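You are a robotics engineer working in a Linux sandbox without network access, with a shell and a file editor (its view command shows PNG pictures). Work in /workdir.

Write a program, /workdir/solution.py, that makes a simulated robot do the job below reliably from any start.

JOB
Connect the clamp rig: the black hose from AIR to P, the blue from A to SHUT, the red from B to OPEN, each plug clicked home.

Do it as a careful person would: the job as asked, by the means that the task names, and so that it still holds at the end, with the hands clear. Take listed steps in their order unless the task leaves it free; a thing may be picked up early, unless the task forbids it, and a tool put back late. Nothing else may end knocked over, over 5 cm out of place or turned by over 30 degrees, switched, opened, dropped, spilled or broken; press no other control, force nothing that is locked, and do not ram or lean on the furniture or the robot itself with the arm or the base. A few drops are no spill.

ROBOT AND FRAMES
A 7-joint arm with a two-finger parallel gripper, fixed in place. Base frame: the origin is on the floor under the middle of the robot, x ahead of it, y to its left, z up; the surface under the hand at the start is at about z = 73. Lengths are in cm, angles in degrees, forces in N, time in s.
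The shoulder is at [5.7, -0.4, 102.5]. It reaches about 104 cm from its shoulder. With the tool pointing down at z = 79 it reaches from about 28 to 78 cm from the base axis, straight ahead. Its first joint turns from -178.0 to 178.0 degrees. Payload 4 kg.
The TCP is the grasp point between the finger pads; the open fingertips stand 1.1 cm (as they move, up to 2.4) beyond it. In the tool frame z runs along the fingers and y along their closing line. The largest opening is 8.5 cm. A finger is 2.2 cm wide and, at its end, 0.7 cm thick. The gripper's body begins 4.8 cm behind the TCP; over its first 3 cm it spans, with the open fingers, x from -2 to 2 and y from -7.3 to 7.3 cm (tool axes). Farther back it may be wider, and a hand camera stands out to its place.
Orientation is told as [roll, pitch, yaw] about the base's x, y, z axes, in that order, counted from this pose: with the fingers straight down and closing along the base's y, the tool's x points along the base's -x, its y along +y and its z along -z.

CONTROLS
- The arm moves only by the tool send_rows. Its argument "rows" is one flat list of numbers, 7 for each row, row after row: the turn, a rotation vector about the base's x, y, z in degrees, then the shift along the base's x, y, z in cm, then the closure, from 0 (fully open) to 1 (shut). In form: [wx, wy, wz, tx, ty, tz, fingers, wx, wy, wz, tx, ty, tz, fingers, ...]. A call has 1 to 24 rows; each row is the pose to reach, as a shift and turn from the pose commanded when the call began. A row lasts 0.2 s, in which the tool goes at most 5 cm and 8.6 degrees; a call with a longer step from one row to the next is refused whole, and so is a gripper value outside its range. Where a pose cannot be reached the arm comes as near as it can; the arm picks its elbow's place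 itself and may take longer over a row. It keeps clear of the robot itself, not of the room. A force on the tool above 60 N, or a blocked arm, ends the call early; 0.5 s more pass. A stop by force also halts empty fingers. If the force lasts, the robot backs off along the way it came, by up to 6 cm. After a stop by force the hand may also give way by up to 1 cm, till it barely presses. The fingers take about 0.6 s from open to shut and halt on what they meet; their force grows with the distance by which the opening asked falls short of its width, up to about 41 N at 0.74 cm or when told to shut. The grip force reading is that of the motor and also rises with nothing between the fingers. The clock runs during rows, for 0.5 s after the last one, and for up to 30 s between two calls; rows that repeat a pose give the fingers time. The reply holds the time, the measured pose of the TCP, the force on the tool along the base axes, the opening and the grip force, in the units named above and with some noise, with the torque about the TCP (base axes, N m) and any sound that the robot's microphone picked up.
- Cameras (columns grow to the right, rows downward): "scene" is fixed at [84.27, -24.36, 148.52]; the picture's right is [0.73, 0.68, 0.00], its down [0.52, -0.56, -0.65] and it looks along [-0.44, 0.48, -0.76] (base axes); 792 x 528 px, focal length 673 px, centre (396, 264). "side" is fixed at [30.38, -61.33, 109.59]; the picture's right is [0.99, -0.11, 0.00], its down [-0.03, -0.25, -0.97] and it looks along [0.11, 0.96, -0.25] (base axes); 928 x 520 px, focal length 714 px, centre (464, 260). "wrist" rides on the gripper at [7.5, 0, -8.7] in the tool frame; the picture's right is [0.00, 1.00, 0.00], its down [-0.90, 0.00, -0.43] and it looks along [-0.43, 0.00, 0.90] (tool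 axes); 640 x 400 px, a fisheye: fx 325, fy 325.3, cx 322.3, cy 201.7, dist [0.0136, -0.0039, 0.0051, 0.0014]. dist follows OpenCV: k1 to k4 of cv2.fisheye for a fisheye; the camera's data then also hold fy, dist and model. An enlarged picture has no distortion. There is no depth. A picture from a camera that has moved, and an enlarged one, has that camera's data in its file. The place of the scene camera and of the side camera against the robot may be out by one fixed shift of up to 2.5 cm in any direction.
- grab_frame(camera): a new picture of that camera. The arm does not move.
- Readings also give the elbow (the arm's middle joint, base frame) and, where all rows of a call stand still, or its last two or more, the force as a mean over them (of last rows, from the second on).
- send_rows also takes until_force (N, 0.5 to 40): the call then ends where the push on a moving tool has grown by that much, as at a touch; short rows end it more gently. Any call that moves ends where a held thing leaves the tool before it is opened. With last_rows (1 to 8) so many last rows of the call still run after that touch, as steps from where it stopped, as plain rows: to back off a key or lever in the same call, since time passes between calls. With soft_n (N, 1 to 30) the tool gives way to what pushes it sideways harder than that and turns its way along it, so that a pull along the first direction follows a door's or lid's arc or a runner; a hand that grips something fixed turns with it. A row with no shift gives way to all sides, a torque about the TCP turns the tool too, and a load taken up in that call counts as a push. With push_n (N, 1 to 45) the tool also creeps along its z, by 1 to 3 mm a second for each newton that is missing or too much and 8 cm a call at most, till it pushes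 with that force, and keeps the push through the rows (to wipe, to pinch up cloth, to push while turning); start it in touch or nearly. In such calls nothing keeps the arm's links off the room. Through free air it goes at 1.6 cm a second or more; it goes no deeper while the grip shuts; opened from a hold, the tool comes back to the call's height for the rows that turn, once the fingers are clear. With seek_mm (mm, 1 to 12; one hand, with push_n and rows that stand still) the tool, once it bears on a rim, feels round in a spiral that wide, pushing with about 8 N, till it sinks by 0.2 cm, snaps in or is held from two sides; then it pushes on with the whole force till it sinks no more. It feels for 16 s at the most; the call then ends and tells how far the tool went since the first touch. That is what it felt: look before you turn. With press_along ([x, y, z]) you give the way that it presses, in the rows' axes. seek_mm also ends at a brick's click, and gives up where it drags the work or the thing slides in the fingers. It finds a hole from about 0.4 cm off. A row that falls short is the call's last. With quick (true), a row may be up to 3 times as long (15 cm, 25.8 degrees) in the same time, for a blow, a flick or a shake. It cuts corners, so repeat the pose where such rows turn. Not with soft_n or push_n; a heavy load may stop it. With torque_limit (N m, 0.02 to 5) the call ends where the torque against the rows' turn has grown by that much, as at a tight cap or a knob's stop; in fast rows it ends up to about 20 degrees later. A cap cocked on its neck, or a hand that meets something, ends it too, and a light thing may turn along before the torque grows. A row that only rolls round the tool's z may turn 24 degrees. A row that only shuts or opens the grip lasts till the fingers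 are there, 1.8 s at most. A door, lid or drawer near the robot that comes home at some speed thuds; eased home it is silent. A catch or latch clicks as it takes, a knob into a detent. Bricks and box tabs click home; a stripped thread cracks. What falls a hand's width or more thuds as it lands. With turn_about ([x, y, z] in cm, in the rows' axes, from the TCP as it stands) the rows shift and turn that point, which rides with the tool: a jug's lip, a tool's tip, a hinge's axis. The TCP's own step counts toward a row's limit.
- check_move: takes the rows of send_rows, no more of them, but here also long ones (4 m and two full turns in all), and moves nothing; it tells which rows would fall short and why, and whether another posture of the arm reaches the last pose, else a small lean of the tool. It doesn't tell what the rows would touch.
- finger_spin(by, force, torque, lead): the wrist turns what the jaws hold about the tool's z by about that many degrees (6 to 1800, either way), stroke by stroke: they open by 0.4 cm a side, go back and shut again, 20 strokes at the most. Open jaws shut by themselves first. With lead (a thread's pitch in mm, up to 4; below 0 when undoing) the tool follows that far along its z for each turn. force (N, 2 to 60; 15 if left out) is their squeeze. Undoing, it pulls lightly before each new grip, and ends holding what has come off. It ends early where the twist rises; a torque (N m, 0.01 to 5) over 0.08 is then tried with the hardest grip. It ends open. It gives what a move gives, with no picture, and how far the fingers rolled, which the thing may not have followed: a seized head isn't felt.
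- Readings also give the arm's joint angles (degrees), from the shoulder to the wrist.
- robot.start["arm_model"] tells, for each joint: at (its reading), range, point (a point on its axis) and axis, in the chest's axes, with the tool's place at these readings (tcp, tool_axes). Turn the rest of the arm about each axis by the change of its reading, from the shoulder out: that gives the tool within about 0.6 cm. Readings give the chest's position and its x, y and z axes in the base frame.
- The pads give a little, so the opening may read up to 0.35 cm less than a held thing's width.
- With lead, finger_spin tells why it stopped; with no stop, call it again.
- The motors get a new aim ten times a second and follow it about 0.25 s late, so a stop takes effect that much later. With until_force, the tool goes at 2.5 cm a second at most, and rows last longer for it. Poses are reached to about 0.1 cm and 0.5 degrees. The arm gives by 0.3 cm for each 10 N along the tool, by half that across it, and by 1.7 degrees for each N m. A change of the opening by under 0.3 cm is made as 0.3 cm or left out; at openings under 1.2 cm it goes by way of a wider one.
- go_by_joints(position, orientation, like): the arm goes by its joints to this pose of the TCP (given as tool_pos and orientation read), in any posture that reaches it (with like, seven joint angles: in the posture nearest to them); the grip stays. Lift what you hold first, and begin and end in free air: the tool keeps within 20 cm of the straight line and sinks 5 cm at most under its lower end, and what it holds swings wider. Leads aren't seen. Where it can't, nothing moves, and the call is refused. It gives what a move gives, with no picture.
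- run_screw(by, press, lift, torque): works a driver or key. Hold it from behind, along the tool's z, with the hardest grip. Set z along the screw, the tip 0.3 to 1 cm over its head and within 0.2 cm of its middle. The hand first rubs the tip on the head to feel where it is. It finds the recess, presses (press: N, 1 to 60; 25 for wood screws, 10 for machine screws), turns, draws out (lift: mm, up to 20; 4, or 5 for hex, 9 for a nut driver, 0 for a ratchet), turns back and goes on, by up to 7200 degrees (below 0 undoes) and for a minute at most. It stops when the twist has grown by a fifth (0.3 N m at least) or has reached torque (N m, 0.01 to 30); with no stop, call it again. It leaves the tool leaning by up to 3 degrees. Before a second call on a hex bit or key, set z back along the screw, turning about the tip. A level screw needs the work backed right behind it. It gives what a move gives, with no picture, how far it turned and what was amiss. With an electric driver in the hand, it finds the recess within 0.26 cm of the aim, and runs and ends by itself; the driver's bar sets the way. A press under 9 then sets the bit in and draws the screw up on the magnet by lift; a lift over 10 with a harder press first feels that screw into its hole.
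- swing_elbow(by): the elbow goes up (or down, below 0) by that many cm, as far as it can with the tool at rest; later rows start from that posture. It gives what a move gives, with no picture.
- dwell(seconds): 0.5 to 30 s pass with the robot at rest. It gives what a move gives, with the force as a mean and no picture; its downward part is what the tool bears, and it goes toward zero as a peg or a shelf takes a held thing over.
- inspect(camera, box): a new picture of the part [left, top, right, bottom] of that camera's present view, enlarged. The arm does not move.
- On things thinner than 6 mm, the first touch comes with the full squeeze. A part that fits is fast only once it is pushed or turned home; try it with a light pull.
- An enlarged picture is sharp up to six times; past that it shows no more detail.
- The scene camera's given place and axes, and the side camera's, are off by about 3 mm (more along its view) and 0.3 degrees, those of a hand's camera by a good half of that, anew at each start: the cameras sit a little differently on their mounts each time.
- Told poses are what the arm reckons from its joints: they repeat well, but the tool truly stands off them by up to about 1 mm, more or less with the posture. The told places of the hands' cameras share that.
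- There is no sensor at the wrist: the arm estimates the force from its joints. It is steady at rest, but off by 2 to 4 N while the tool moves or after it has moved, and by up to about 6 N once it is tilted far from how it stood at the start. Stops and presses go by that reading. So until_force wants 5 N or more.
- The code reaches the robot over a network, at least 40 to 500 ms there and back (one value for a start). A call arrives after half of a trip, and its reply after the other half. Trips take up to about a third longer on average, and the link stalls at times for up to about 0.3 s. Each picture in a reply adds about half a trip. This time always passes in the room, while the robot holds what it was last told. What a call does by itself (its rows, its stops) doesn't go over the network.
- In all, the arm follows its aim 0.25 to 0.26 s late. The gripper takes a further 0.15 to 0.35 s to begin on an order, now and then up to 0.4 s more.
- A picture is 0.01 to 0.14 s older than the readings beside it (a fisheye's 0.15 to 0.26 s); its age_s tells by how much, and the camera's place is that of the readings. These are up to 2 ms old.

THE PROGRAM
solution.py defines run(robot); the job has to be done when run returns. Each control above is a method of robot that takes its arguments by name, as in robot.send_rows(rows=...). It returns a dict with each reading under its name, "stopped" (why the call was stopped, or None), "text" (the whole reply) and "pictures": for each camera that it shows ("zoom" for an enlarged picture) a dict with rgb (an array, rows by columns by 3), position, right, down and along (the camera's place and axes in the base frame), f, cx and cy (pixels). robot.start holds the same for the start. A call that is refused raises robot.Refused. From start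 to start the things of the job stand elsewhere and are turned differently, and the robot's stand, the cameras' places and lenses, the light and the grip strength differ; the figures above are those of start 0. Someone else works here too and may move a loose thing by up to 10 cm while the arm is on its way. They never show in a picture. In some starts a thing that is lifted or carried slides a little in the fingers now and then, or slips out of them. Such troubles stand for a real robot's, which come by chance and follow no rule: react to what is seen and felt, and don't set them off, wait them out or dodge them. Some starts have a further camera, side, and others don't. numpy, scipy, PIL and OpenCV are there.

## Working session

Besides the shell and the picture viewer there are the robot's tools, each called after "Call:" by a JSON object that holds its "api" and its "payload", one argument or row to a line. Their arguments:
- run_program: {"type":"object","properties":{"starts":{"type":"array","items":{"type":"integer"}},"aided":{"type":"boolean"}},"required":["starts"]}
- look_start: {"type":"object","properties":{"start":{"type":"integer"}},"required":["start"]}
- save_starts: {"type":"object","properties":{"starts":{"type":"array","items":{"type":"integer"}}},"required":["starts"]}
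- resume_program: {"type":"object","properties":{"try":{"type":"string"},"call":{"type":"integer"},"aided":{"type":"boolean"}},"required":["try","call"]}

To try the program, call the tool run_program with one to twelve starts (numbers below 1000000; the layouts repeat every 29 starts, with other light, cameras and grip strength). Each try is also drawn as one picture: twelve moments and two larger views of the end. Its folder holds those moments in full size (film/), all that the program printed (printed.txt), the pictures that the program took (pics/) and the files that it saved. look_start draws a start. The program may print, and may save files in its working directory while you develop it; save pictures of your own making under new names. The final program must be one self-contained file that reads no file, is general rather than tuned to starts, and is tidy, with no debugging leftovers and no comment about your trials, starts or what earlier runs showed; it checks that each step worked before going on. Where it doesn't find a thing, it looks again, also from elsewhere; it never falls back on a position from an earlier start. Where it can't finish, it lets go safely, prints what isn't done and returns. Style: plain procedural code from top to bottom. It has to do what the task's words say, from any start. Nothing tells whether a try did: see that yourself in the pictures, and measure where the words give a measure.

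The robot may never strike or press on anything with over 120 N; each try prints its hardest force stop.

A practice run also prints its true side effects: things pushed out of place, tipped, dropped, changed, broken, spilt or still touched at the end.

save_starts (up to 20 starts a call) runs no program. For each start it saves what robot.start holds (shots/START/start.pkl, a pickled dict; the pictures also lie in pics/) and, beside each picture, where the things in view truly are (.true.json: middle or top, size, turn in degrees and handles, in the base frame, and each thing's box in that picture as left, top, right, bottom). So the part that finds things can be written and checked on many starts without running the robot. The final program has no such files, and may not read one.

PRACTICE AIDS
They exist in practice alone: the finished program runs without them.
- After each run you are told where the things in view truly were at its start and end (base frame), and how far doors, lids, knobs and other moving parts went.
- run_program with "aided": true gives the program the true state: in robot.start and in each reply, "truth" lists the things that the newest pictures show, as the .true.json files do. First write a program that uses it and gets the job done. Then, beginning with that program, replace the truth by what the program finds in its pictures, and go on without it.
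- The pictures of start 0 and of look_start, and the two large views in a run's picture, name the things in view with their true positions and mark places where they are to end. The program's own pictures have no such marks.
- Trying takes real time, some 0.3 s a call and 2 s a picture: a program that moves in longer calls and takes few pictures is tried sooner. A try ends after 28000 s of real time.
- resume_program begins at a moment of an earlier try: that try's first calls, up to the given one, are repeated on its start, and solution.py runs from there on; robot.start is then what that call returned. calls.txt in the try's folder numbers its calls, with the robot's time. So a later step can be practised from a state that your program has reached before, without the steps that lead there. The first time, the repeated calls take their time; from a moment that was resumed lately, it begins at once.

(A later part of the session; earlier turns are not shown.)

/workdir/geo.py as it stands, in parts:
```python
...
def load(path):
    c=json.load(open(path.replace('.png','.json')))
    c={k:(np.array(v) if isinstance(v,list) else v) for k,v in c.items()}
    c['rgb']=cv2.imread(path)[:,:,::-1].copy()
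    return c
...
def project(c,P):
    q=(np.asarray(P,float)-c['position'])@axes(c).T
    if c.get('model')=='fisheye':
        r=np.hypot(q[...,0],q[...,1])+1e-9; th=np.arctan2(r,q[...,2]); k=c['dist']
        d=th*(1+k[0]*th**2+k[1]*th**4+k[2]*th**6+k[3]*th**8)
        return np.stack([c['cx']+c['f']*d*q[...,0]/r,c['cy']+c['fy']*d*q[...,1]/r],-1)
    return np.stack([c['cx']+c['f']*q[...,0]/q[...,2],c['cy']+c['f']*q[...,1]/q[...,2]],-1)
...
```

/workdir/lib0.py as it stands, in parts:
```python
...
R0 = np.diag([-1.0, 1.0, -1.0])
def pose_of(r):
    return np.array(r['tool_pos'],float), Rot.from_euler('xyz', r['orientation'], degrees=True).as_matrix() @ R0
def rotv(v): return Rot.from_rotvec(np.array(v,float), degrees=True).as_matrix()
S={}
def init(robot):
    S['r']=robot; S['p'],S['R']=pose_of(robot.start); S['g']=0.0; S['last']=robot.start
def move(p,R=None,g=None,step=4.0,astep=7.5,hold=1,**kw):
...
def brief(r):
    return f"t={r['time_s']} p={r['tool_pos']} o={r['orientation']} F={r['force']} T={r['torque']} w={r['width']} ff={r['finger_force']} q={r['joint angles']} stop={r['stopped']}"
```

```bash
cd /workdir; head -40 runs/005_start0/printed.txt | cut -c1-260; ls runs/005_start0/pics/*.png
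```

```text
t=3.2 p=[48.01, 10.03, 100.04] o=[-0.2, -0.1, -90.1] F=[0.9, 0.4, -1.7] T=[-0.04, 0.06, 0.05] w=3.4 ff=0.2 q=[-12.3, 23.6, -37.0, 90.6, 14.8, 71.0, 62.5] stop=None
t=7.3 p=[48.14, 18.98, 87.53] o=[-0.2, 50.3, 174.8] F=[-1.6, 0.7, 1.1] T=[0.02, -0.01, -0.22] w=3.4 ff=0.0 q=[87.4, 42.8, 55.5, 138.9, -16.3, -20.2, -39.1] stop=None
t=8.6 p=[48.11, 19.01, 77.46] o=[-0.1, 50.3, 174.9] F=[-1.3, 1.1, -0.8] T=[-0.19, -0.23, -0.17] w=3.4 ff=0.0 q=[77.9, 59.9, 40.0, 138.5, -19.6, -36.1, -49.0] stop=None
t=10.5 p=[48.12, 18.95, 75.47] o=[-0.1, 50.2, 174.9] F=[-0.7, 1.6, -0.5] T=[-0.16, -0.09, -0.02] w=3.4 ff=0.1 q=[76.8, 63.4, 38.0, 137.8, -20.5, -38.4, -50.5] stop=None
time_s: 12.6
tool_pos: [48.12, 18.95, 75.47]
orientation: [-0.1, 50.2, 174.9]
force: [-0.9, 1.9, -0.4]
mean force: [-0.79, 1.87, -0.43]
torque: [-0.17, -0.09, -0.04]
width: 1.36
finger_force: 40.8
joint angles: [76.8, 63.4, 38.0, 137.8, -20.5, -38.4, -50.5]
elbow: [15.3, 36.6, 121.0]
joints allow a turn about the tool's z of: [210.0, -330.0]
chest position: [-0.01, -0.01, 102.48]
chest axes: [[1.0, 0.0, 0.0], [0.0, 1.0, 0.0], [0.0, 0.0, 1.0]]
    black hose [39.2, 22.1, 73.5] None None [[32.2, 21.6, 73.3], [47.3, 19.1, 73.7], [47.9, 23.1, 73.6], [32.9, 25.1, 73.5]]
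    black plug [49.9, 23.2, 73.9] -83.0 98 
    black plug [49.4, 18.9, 73.7] -95.0 90 
t=14.8 p=[48.08, 19.04, 87.54] o=[-0.2, 50.3, 174.8] F=[0.3, 0.9, -1.5] T=[0.03, -0.17, -0.23] w=1.36 ff=40.7 q=[87.3, 42.5, 55.1, 138.9, -17.3, -20.2, -38.0] stop=None
    black hose [39.8, 21.8, 80.0] None None [[33.1, 21.1, 80.3], [47.3, 19.1, 85.7], [48.2, 23.3, 74.3], [33.8, 24.3, 78.8]]
    black plug [50.2, 23.6, 73.9] -83.0 79 
    black plug [49.4, 18.9, 85.7] -95.0 90 
t=19.5 p=[54.91, 7.71, 88.32] o=[0.2, -40.0, 163.9] F=[1.2, 1.0, 1.3] T=[-0.43, 0.07, 0.11] w=1.36 ff=40.7 q=[6.6, 64.4, 15.3, 42.3, -22.5, 113.8, -12.6] stop=None
    black hose [53.7, 15.7, 89.9] None None [[53.2, 8.2, 89.1], [53.2, 8.2, 89.1], [54.9, 20.9, 91.8], [54.6, 20.9, 93.4]]
    black plug [53.6, 15.5, 75.5] -143.0 10 
    black plug [53.2, 8.2, 87.1] -139.0 1 
t=22.2 p=[54.95, 7.74, 82.84] o=[0.2, -39.9, 163.9] F=[2.5, 0.0, 0.5] T=[-0.01, 0.16, -0.03] w=1.36 ff=40.8 q=[6.7, 67.9, 14.9, 44.8, -22.4, 107.9, -11.2] stop=None
    black hose [53.1, 14.5, 87.9] None None [[53.2, 8.2, 83.6], [53.2, 8.2, 83.6], [54.0, 19.4, 90.9], [53.8, 19.3, 92.5]]
    black plug [53.5, 14.7, 75.2] -141.0 13 
    black plug [53.2, 8.2, 81.6] -139.0 1 
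time_s: 26.8
tool_pos: [55.13, 7.74, 80.8]
orientation: [0.4, -46.5, 164.5]
force: [5.3, 0.9, -4.1]
mean force: [1.76, -0.11, 13.32]
torque: [-0.22, 0.11, 0.03]
width: 1.36
finger_force: 41.1
runs/005_start0/pics/000_scene.png
runs/005_start0/pics/000_side.png
runs/005_start0/pics/000_wrist.png
runs/005_start0/pics/005_wrist.png
runs/005_start0/pics/006_zoom.png
runs/005_start0/pics/008_zoom.png
runs/005_start0/pics/011_wrist.png
runs/005_start0/pics/012_zoom.png
runs/005_start0/pics/013_zoom.png
runs/005_start0/pics/015_wrist.png
runs/005_start0/pics/016_zoom.png
runs/005_start0/pics/017_side.png
runs/005_start0/pics/020_wrist.png
runs/005_start0/pics/021_zoom.png
runs/005_start0/pics/022_side.png
runs/005_start0/pics/023_scene.png
runs/005_start0/pics/025_wrist.png
runs/005_start0/pics/026_zoom.png
runs/005_start0/pics/027_zoom.png
runs/005_start0/pics/030_wrist.png
runs/005_start0/pics/031_zoom.png
runs/005_start0/pics/032_zoom.png
runs/005_start0/pics/035_wrist.png
runs/005_start0/pics/036_side.png
runs/005_start0/pics/037_scene.png
```

View /workdir/runs/005_start0/film.png

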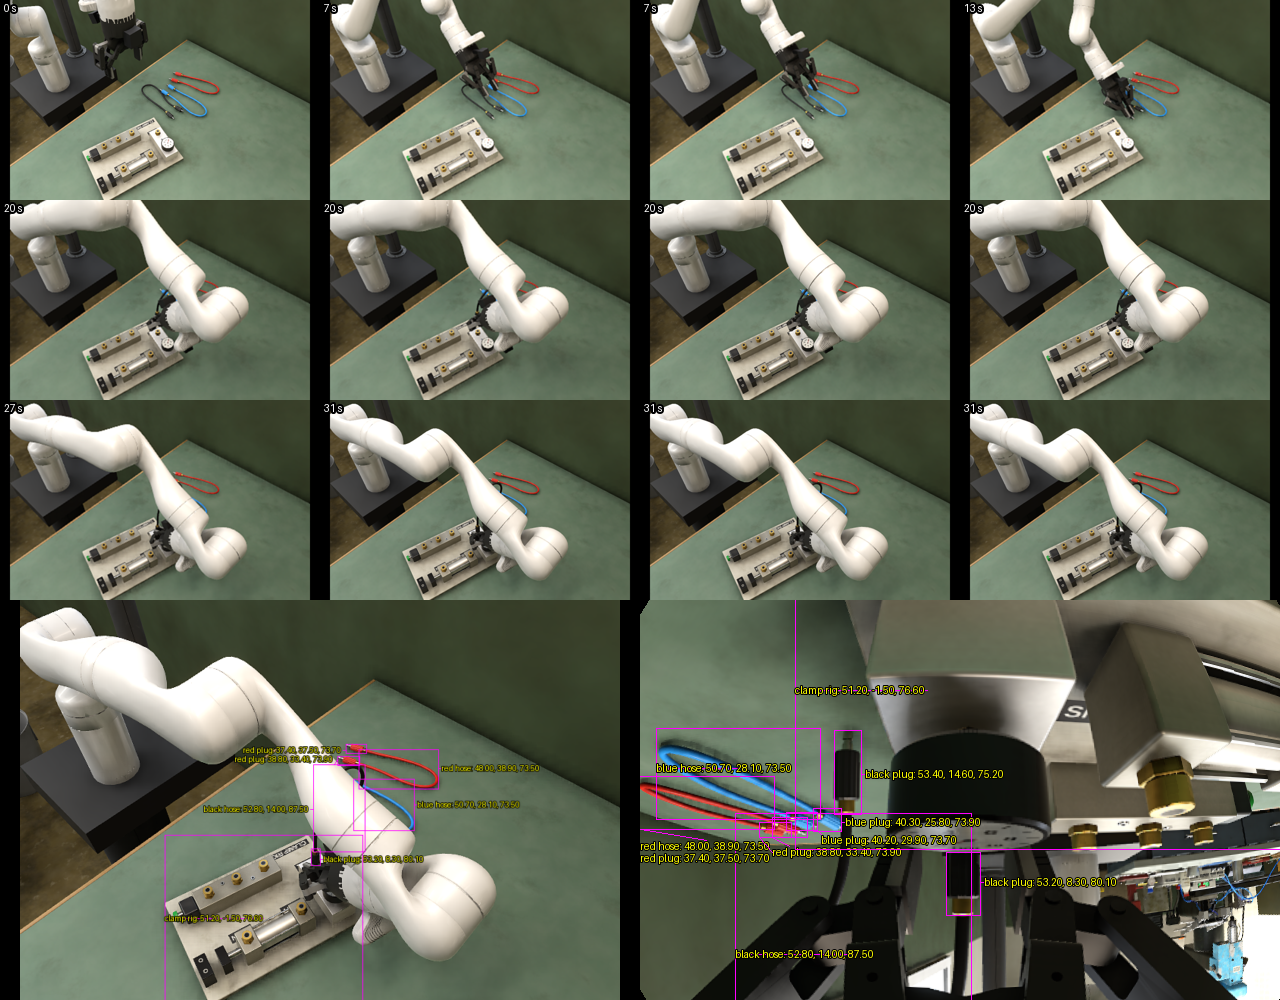

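```bash
cd /workdir; cat > mont.py <<'EOF'
import sys,cv2,numpy as np,glob
def mont(files,out,cols=3,W=640,H=None):
    ims=[]
    for f in files:
        im=cv2.imread(f) if isinstance(f,str) else f
        s=W/im.shape[1]
        if H: s=min(s,H/im.shape[0])
        im=cv2.resize(im,(int(im.shape[1]*s),int(im.shape[0]*s)),interpolation=cv2.INTER_AREA)
        im=np.pad(im,((0,0),(0,W-im.shape[1]),(0,0)))
        if isinstance(f,str): cv2.putText(im,f.split('/')[-1][:-4],(5,18),0,0.55,(0,255,255),1)
        ims.append(im)
    rows=[]
    for i in range(0,len(ims),cols):
        r=ims[i:i+cols];h=max(x.shape[0] for x in r)
        r=[np.pad(x,((0,h-x.shape[0]),(0,0),(0,0))) for x in r]+[np.zeros((h,W,3),np.uint8)]*(cols-len(r))
        rows.append(np.hstack(r))
    cv2.imwrite(out,np.vstack(rows))
if __name__=='__main__':
    run=glob.glob(f'runs/{sys.argv[1]}*')[0]; cols=int(sys.argv[2]); W=int(sys.argv[3])
    fs=[]
    for n in sys.argv[4:]: fs+=sorted(glob.glob(f'{run}/pics/{int(n):03d}_*.png'))
    mont(fs,'tmp/a.png',cols,W,int(W*0.8))
EOF
python3 mont.py 005 3 560 8 13 11 12 16 17 22 27 32 26 36 25
```

```text
(no output)
```

View /workdir/tmp/a.png

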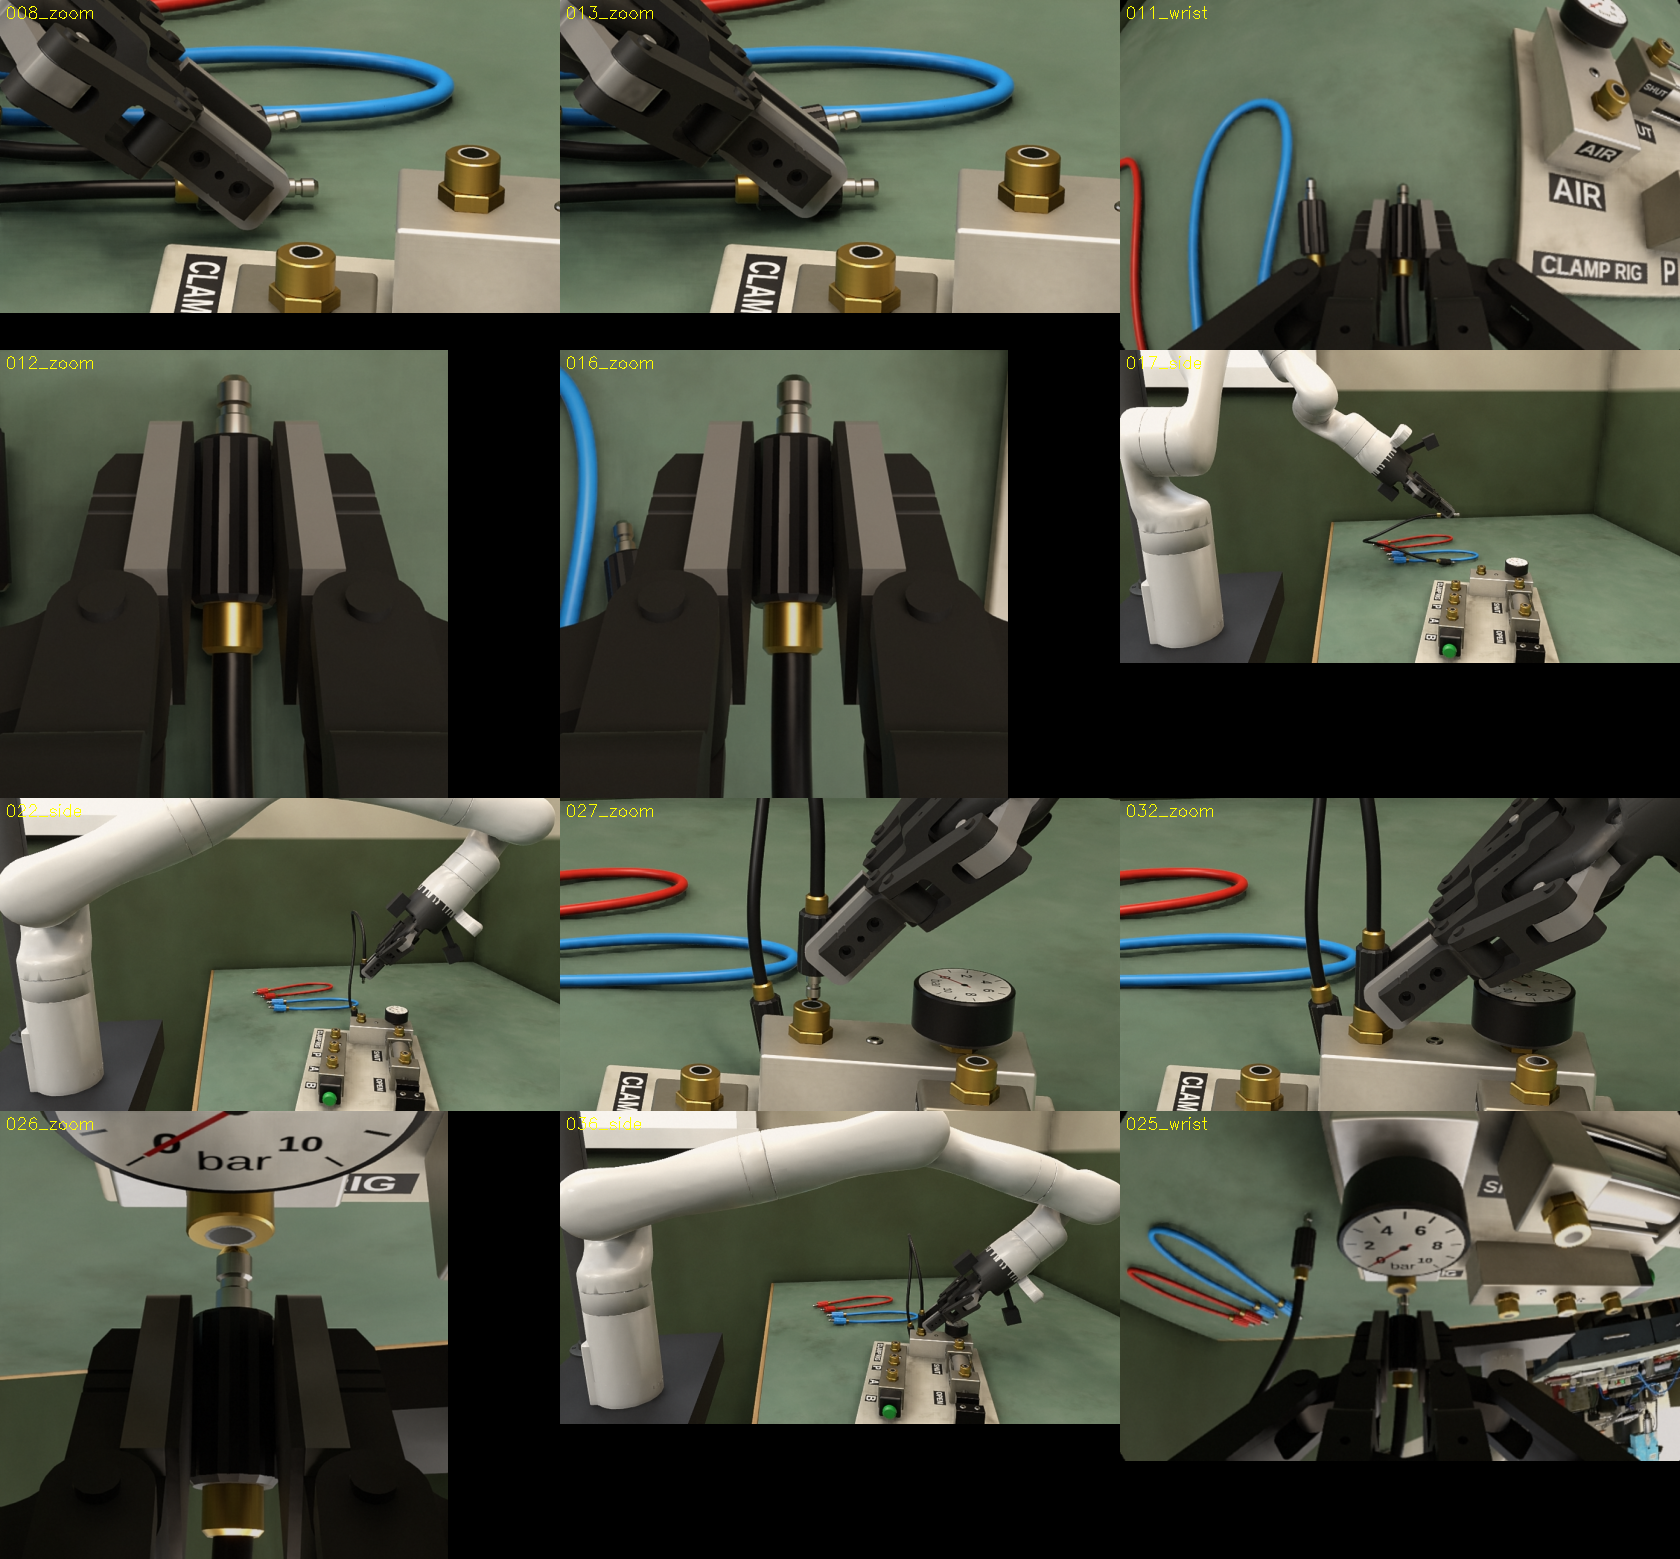

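```bash
cd /workdir; cat > t2.py <<'EOF'
from geo import *
from mont import mont
ims=[]
for s in [0,1,2,4,6,13,18,19,21,22,24,28]:
    d=pickle.load(open(f'shots/{s}/start.pkl','rb'))
    X,Y=np.meshgrid(np.arange(120,-30,-1/3),np.arange(100,-70,-1/3),indexing='ij')
    P=np.stack([X,Y,np.full_like(X,73)],-1)
    out=np.zeros(X.shape+(3,),np.uint8)
    for cam in ['side','scene']:
        c=d['pictures'][cam]
        uv=project(c,P).astype(np.float32); ok=((P-c['position'])@c['along']>0)&(uv[...,0]>0)&(uv[...,1]>0)&(uv[...,0]<c['rgb'].shape[1]-1)&(uv[...,1]<c['rgb'].shape[0]-1)
        im=cv2.remap(c['rgb'][:,:,::-1].copy(),uv[...,0],uv[...,1],cv2.INTER_LINEAR)
        out[ok]=im[ok]
    for x in range(-20,120,20): cv2.line(out,(0,(120-x)*3),(510,(120-x)*3),(90,90,90),1); cv2.putText(out,str(x),(0,(120-x)*3),0,.4,(0,255,255))
    for y in range(-60,100,20): cv2.line(out,((100-y)*3,0),((100-y)*3,450),(90,90,90),1); cv2.putText(out,str(y),((100-y)*3,445),0,.4,(0,255,255))
    cv2.putText(out,str(s),(40,25),0,0.9,(0,255,255),2)
    ims.append(out)
mont(ims,'tmp/a.png',4,480)
EOF
python3 t2.py
```

```text
(no output)
```

View /workdir/tmp/a.png

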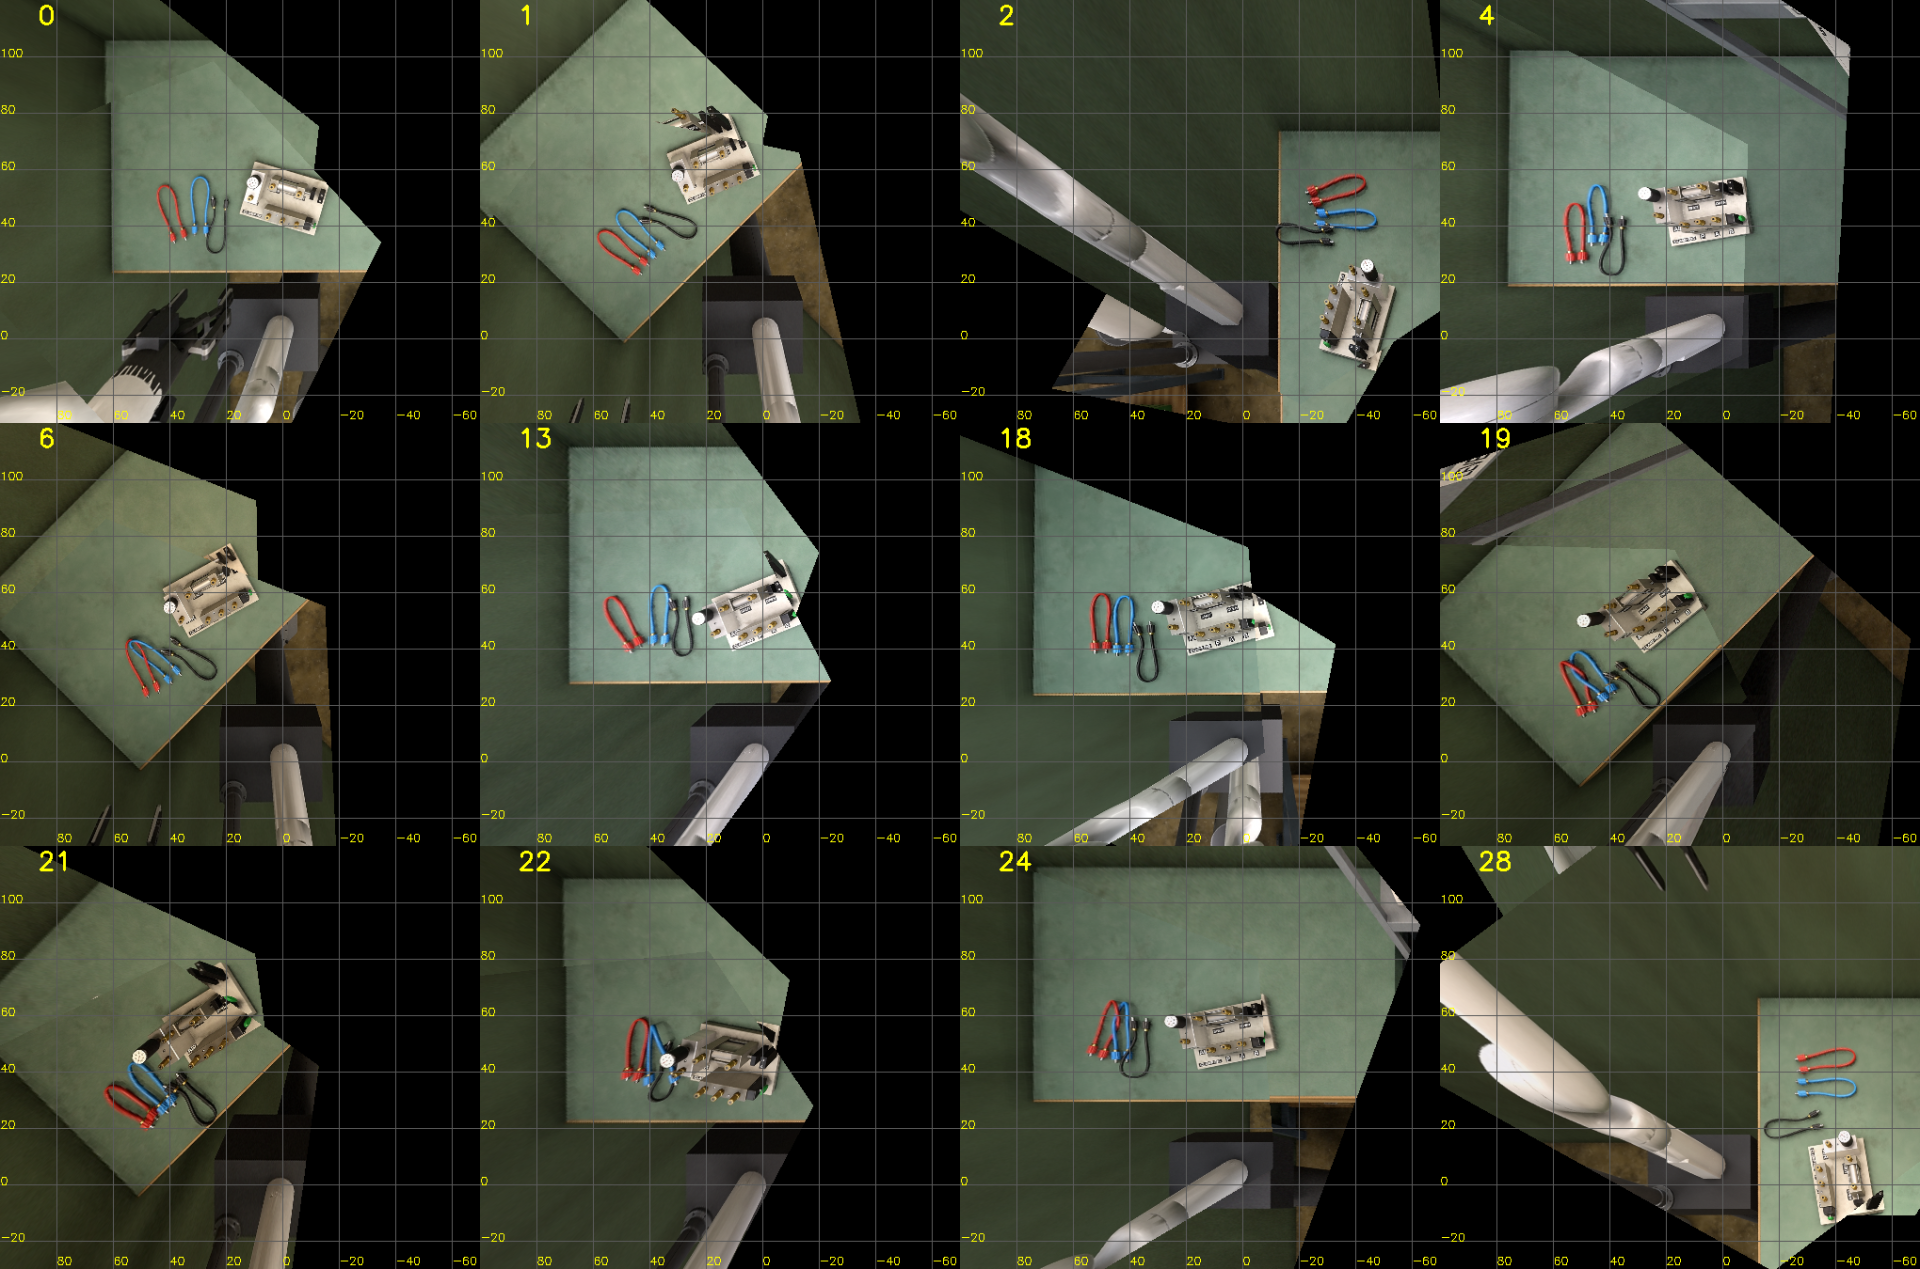

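```bash
cd /workdir; cat > body.py <<'EOF'
def run(robot):
    init(robot)
    side=robot.start['pictures']['side']
    shots=[]
    def shot(box=None,cam='wrist'):
        r=robot.grab_frame(camera=cam) if box is None else robot.inspect(camera=cam,box=box)
        shots.append((S['last'],r)); return r
    P=np.array([40,15,90.0])
    for yaw,g in ((-7,0.6),(-7,0.84),(-97,0.84),(-97,0.6),(-97,0.0)):
        r=move(P,rotv([0,0,yaw])@R0,g=g,hold=4); print(brief(r))
        shot([364,0,564,290],'side'); shot([414,170,514,290],'side'); shot()
    r=move([40,15,80],rotv([0,0,-7])@R0,g=0.84,hold=4); shot(None,'side')
    r=robot.send_rows(rows=[x for i in range(1,21) for x in [0,0,0,-8*min(i,5)/5,-8*min(i,5)/5,-0.3*i,0.84]],until_force=6); print(r['text'])
    S['p'],S['R']=pose_of(r)
    r=robot.dwell(seconds=0.5); print(r['text'])
    r=move(S['p']+[0,0,10]); print(brief(r))
    rows=[0,0,-170,0,0,0,0.84, 0,40,-170,0,0,0,0.84, 0,0,0,50,0,0,0.84]
    print(robot.check_move(rows=rows))
    print(robot.check_move(rows=[0,0,170,0,0,0,0.84]))
    print(robot.check_move(rows=[0,0,-170,0,0,0,0.84]))
    print(robot.check_move(rows=[0,0,-270,0,0,0,0.84]))
    pickle.dump(shots,open('shots.pkl','wb'))
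EOF
cat lib0.py body.py > solution.py
```

```text
(no output)
```

Call:
{"api": "run_program", "payload": {
  "starts": [0]
}}

```text
start 0: the program ran to its end; ended at 27 s after 29 calls; force stops 0; side effects: none; picture: runs/006_start0/film.png
truly, at the start (base frame, cm): black hose middle [39.2, 22.1, 73.5]; black plug middle [49.9, 23.2, 73.9], turned -83.0 degrees; black plug middle [49.4, 18.9, 73.7], turned -95.0 degrees; blue hose middle [50.7, 28.1, 73.5]; blue plug middle [40.3, 25.8, 73.9], turned 102.0 degrees; blue plug middle [40.2, 29.9, 73.7], turned 92.0 degrees; red hose middle [48.0, 38.9, 73.5]; red plug middle [38.8, 33.4, 73.9], turned 122.0 degrees; red plug middle [37.4, 37.5, 73.7], turned 110.0 degrees; clamp rig middle [51.2, -1.5, 76.6], turned -106.0 degrees
truly, at the end (base frame, cm): black hose middle [39.2, 22.1, 73.5]; black plug middle [49.9, 23.2, 73.9], turned -83.0 degrees; black plug middle [49.4, 18.9, 73.7], turned -95.0 degrees; blue hose middle [50.7, 28.1, 73.5]; blue plug middle [40.3, 25.8, 73.9], turned 102.0 degrees; blue plug middle [40.2, 29.9, 73.7], turned 92.0 degrees; red hose middle [48.0, 38.9, 73.5]; red plug middle [38.8, 33.4, 73.9], turned 122.0 degrees; red plug middle [37.4, 37.5, 73.7], turned 110.0 degrees; clamp rig middle [51.2, -1.5, 76.6], turned -106.0 degrees
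.02, 14.98, 90.0] o=[-0.1, 0.1, -97.0] F=[2.3, 0.2, 0.3] T=[0.1, 0.39, 0.08] w=3.4 ff=0.1 q=[1.3, 22.4, -29.1, 112.2, 14.1, 48.9, 45.1] stop=None
t=13.0 p=[40.02, 14.98, 90.0] o=[-0.1, 0.1, -97.0] F=[2.3, 0.1, 0.3] T=[0.1, 0.4, 0.07] w=8.52 ff=0.1 q=[1.3, 22.4, -29.1, 112.2, 14.1, 48.9, 45.1] stop=None
time_s: 24.6
tool_pos: [32.02, 6.94, 75.43]
orientation: [-0.2, 0.0, -7.2]
force: [0.2, -0.3, 2.6]
torque: [-0.07, -0.05, 0.06]
width: 1.32
finger_force: 0.2
joint angles: [-4.1, 36.8, -25.7, 138.9, 65.6, 16.9, 91.2]
elbow: [30.91, -2.4, 136.28]
joints allow a turn about the tool's z of: [360.0, -100.0]
chest position: [-0.01, -0.01, 102.48]
chest axes: [[1.0, 0.0, 0.0], [0.0, 1.0, 0.0], [0.0, 0.0, 1.0]]
stopped in row 17: the force on the tool changed by as much as was asked; the commanded pose now lies on the row's line, as far along as the tool got
time_s: 25.6
tool_pos: [32.03, 6.96, 75.43]
orientation: [-0.2, -0.1, -7.2]
force: [0.2, 0.0, 2.0]
mean force: [0.14, -0.1, 2.31]
torque: [-0.09, -0.06, 0.06]
width: 1.32
finger_force: 0.1
joint angles: [-4.1, 36.8, -25.7, 138.9, 65.6, 16.9, 91.1]
elbow: [30.91, -2.4, 136.28]
chest position: [-0.01, -0.01, 102.48]
chest axes: [[1.0, 0.0, 0.0], [0.0, 1.0, 0.0], [0.0, 0.0, 1.0]]
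t=27.1 p=[31.98, 6.98, 85.45] o=[0.0, 0.1, -7.2] F=[1.1, -0.1, -1.4] T=[0.05, 0.07, -0.11] w=1.32 ff=0.1 q=[-29.2, 24.9, -56.5, 132.7, 34.5, 38.2, 119.7] stop=None
{'stopped': None, 'text': 'would fall short: row 3 (row 3: joint 4 at its end (1 is at the shoulder); short by 6.6 cm and 22.0 degrees; no clear posture reaches the last pose from here; it does with the tool turned by [18.0, -24.0, 0.0] degrees about the base axes)', 'would fall short': 'row 3 (row 3: joint 4 at its end (1 is at the shoulder); short by 6.6 cm and 22.0 degrees; no clear posture reaches the last pose from here; it does with the tool turned by [18.0, -24.0, 0.0] degrees about the base axes)', 'pictures': {}}
{'stopped': None, 'text': 'would fall short: row 1 (row 1: joint 6, 7 at its end (1 is at the shoulder); short by 0.2 cm and 51.0 degrees; another posture of the arm reaches the last pose)', 'would fall short': 'row 1 (row 1: joint 6, 7 at its end (1 is at the shoulder); short by 0.2 cm and 51.0 degrees; another posture of the arm reaches the last pose)', 'pictures': {}}
{'stopped': None, 'text': 'every row is in reach', 'every row is in reach': '', 'pictures': {}}
{'stopped': None, 'text': 'every row is in reach', 'every row is in reach': '', 'pictures': {}}
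```

```bash
cd /workdir; cat > t3.py <<'EOF'
from geo import *
from mont import mont
from lib0 import pose_of
import glob
sh=pickle.load(open(glob.glob('runs/006*/shots.pkl')[0],'rb'))
ims=[]
for k in range(5):
    st,r=sh[3*k]; c=r['pictures']['zoom']; p,R=pose_of(st)
    ax=0 if k<2 else 1
    Z,X=np.meshgrid(np.arange(-26,4,1/25),np.arange(-9,13,1/25) if ax==0 else np.arange(-9,9,1/25),indexing='ij')
    P=p+X[...,None]*R[:,ax]+Z[...,None]*R[:,2]
    uv=project(c,P).astype(np.float32)
    im=cv2.remap(c['rgb'][:,:,::-1].copy(),uv[...,0],uv[...,1],cv2.INTER_LINEAR)
    im=(255*(im/255.)**0.6).astype(np.uint8)
    for z in range(-26,4,2): cv2.line(im,(0,(z+26)*25),(600,(z+26)*25),(0,200,200) if z==0 else (130,90,90),1); cv2.putText(im,str(z),(0,(z+26)*25),0,.4,(0,255,255))
    for x in range(-8,13,2): cv2.line(im,((x+9)*25,0),((x+9)*25,750),(0,200,200) if x==0 else (130,90,90),1); cv2.putText(im,str(x),((x+9)*25,745),0,.4,(0,255,255))
    ims.append(im)
cv2.imwrite('tmp/a.png',np.hstack([ims[1],ims[2],ims[3]]))
EOF
python3 t3.py
```

```text
(no output)
```

View /workdir/tmp/a.png

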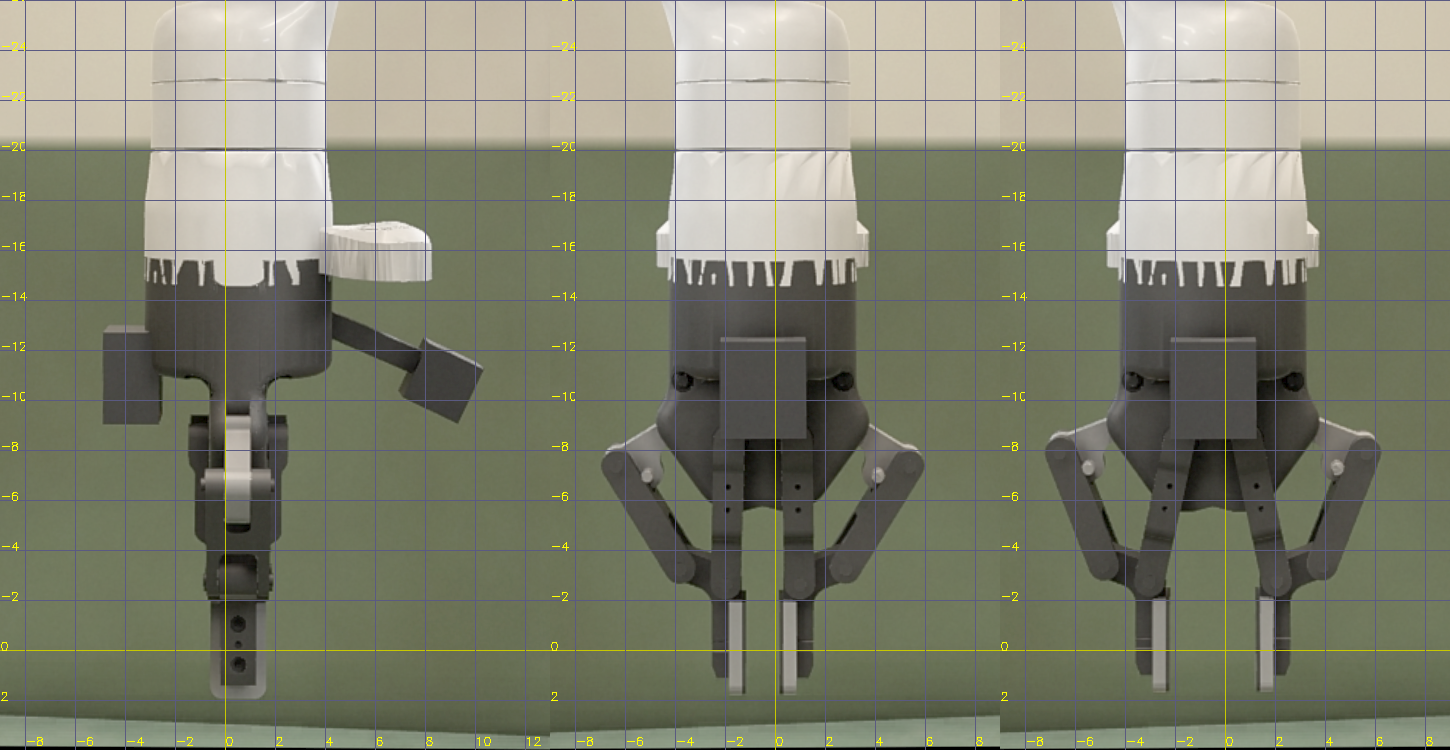

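```bash
cd /workdir; sed -n 18,28p runs/005_start0/calls.txt; cat > body.py <<'EOF'
def run(robot):
    init(robot); S['g']=1.0
    def tr(r):
        for t in r['truth']:
            if 'black plug' in t['name'] and t['centre'][2]>78: print('   ',t['name'],t['centre'],t.get('yaw'),t.get('tilt'))
    p0=S['p'].copy(); R=S['R'].copy()
    un=np.array([np.cos(np.radians(-16)),np.sin(np.radians(-16)),0]); v=np.array([-un[1],un[0],0])
    for off in (0.6*v,0.45*v,-0.45*v,0.45*un,-0.45*un,0.35*un,-0.35*un,0.35*v,-0.35*v,0.25*un,-0.25*un,0.25*v,-0.25*v,0.15*un,-0.15*un,0*un):
        r=move(p0+off,R,hold=2); f0=np.array(r['force'])
        r=robot.send_rows(rows=[x for i in range(1,13) for x in [0,0,0,0,0,-0.1*i,1]],until_force=8)
        print(off.round(2),'sank',round(p0[2]-r['tool_pos'][2],2),(np.array(r['tool_pos'])-p0-off).round(2),(r['force']-f0).round(1),r['stopped'],r.get('heard'))
        S['p'],S['R']=pose_of(r)
        r=move([S['p'][0],S['p'][1],p0[2]],R)
    r=robot.inspect(camera='side',box=[540,280,680,400]); tr(r)
    r=move(p0+0.1*un,R,hold=2)
    for i in range(1,16):
        r=move(p0+0.1*un-[0,0,0.5+0.1*i],R,hold=2); print(round(0.5+0.1*i,1),brief(r)[:110],r.get('mean force'),r.get('heard'))
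        if r['force'][2]>35: break
    r=robot.inspect(camera='side',box=[540,280,680,400]); tr(r)
    for i in range(1,12):
        r=move(S['p']+[0,0,0.15],R,hold=2); print('up',S['p'].round(2),brief(r)[:110],r.get('mean force'),r.get('heard'))
        if r['force'][2]<-25: break
    r=robot.inspect(camera='side',box=[540,280,680,400]); tr(r)
EOF
cat lib0.py body.py > solution.py
```

```text
18 19.7 s inspect
19 19.8 s grab_frame
20 19.8 s grab_frame
21 22.2 s send_rows
22 22.3 s grab_frame
23 22.3 s inspect
24 22.4 s inspect
25 26.8 s send_rows
26 26.9 s grab_frame
27 26.9 s inspect
28 27.0 s inspect
```

Call:
{"api": "resume_program", "payload": {
  "try": "005_start0",
  "call": 24,
  "aided": true
}}

```text
start 0: the program ran to its end; ended at 128 s after 78 calls; force stops 0; side effects: cr black hose b is still touched; picture: runs/007_start0/film.png
truly, at the start (base frame, cm): black hose middle [39.2, 22.1, 73.5]; black plug middle [49.9, 23.2, 73.9], turned -83.0 degrees; black plug middle [49.4, 18.9, 73.7], turned -95.0 degrees; blue hose middle [50.7, 28.1, 73.5]; blue plug middle [40.3, 25.8, 73.9], turned 102.0 degrees; blue plug middle [40.2, 29.9, 73.7], turned 92.0 degrees; red hose middle [48.0, 38.9, 73.5]; red plug middle [38.8, 33.4, 73.9], turned 122.0 degrees; red plug middle [37.4, 37.5, 73.7], turned 110.0 degrees; clamp rig middle [51.2, -1.5, 76.6], turned -106.0 degrees
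truly, at the end (base frame, cm): black hose middle [53.4, 14.0, 87.6]; black plug middle [53.5, 14.5, 75.2], turned -140.0 degrees; black plug middle [53.2, 8.3, 80.4], turned -140.0 degrees; blue hose middle [50.7, 28.1, 73.5]; blue plug middle [40.3, 25.8, 73.9], turned 102.0 degrees; blue plug middle [40.2, 29.9, 73.7], turned 92.0 degrees; red hose middle [48.0, 38.9, 73.5]; red plug middle [38.8, 33.4, 73.9], turned 122.0 degrees; red plug middle [37.4, 37.5, 73.7], turned 110.0 degrees; clamp rig middle [51.2, -1.5, 76.6], turned -106.0 degrees
.72] o=[0.2, -40.1, 163.7] F=[0.2, 1.6, 16.1] T=[-0.1, 0.36, -0.03] w=1.36 ff=40.4 q [0.26, 1.62, 15.69] None
1.7 t=111.7 p=[55.01, 7.73, 81.71] o=[0.2, -40.1, 163.8] F=[0.1, 1.6, 16.5] T=[-0.11, 0.38, -0.04] w=1.36 ff=40.8  [0.05, 1.61, 16.44] None
1.8 t=112.8 p=[55.02, 7.73, 81.67] o=[0.2, -40.2, 163.8] F=[-0.2, 1.6, 17.9] T=[-0.1, 0.4, -0.03] w=1.36 ff=41.1 q [-0.23, 1.57, 17.85] None
1.9 t=114.0 p=[54.99, 7.74, 81.3] o=[0.3, -40.0, 163.7] F=[-0.9, 1.3, 13.0] T=[0.01, 0.23, -0.08] w=1.36 ff=40.5 q [-0.71, 1.4, 12.95] snap
2.0 t=115.1 p=[54.99, 7.74, 81.3] o=[0.2, -40.0, 163.7] F=[-0.9, 1.1, 14.4] T=[0.01, 0.25, -0.09] w=1.36 ff=40.4 q [-0.91, 1.18, 14.37] None
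    black plug [53.3, 8.3, 80.1] -139.0 1
up [55.06  7.71 81.01] t=116.3 p=[54.99, 7.74, 81.3] o=[0.3, -40.0, 163.7] F=[-0.6, 1.2, 12.7] T=[0.01, 0.22, -0.08] w=1.36 ff=40.5 q [-0.55, 1.25, 12.76] None
up [55.06  7.71 81.16] t=117.5 p=[54.98, 7.74, 81.3] o=[0.3, -39.9, 163.7] F=[-0.2, 1.4, 9.3] T=[0.02, 0.15, -0.08] w=1.36 ff=40.5 q= [-0.14, 1.43, 9.34] None
up [55.06  7.71 81.31] t=118.7 p=[54.98, 7.74, 81.31] o=[0.3, -39.8, 163.7] F=[0.1, 1.5, 7.6] T=[0.01, 0.13, -0.07] w=1.36 ff=41.1 q= [0.08, 1.52, 7.62] None
up [55.06  7.71 81.46] t=119.8 p=[54.98, 7.75, 81.31] o=[0.3, -39.7, 163.6] F=[0.6, 2.3, 4.4] T=[0.01, 0.07, -0.1] w=1.36 ff=40.7 q=[ [0.6, 2.2, 4.47] None
up [55.06  7.71 81.61] t=121.0 p=[54.97, 7.75, 81.31] o=[0.3, -39.7, 163.6] F=[0.9, 2.4, 2.6] T=[0.0, 0.03, -0.09] w=1.36 ff=40.7 q=[ [0.93, 2.45, 2.67] None
up [55.06  7.71 81.76] t=122.1 p=[54.97, 7.75, 81.31] o=[0.3, -39.6, 163.6] F=[1.6, 2.7, -1.0] T=[0.01, -0.04, -0.12] w=1.36 ff=40.5  [1.6, 2.66, -0.94] None
up [55.06  7.71 81.91] t=123.2 p=[54.96, 7.75, 81.32] o=[0.3, -39.5, 163.5] F=[2.0, 2.8, -2.9] T=[-0.02, -0.09, -0.11] w=1.36 ff=41.1 [2.07, 2.79, -2.82] None
up [55.06  7.71 82.06] t=124.4 p=[54.96, 7.75, 81.32] o=[0.4, -39.4, 163.5] F=[3.0, 3.1, -6.6] T=[-0.02, -0.18, -0.12] w=1.36 ff=41.0 [2.92, 3.05, -6.44] None
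up [55.06  7.71 82.21] t=125.6 p=[54.97, 7.75, 81.36] o=[0.4, -39.4, 163.5] F=[2.7, 3.3, -7.4] T=[-0.06, -0.26, -0.14] w=1.36 ff=40.7 [2.72, 3.29, -7.42] None
up [55.06  7.71 82.36] t=126.7 p=[54.97, 7.76, 81.53] o=[0.3, -39.3, 163.5] F=[3.2, 4.0, -7.2] T=[-0.09, -0.26, -0.12] w=1.36 ff=40.3 [3.22, 3.93, -7.27] None
up [55.06  7.71 82.51] t=127.9 p=[54.98, 7.74, 81.69] o=[0.3, -39.3, 163.5] F=[3.7, 3.0, -7.3] T=[0.06, -0.14, -0.22] w=1.36 ff=41.0  [3.74, 2.96, -7.33] None
    black plug [53.2, 8.3, 80.4] -140.0 0
```

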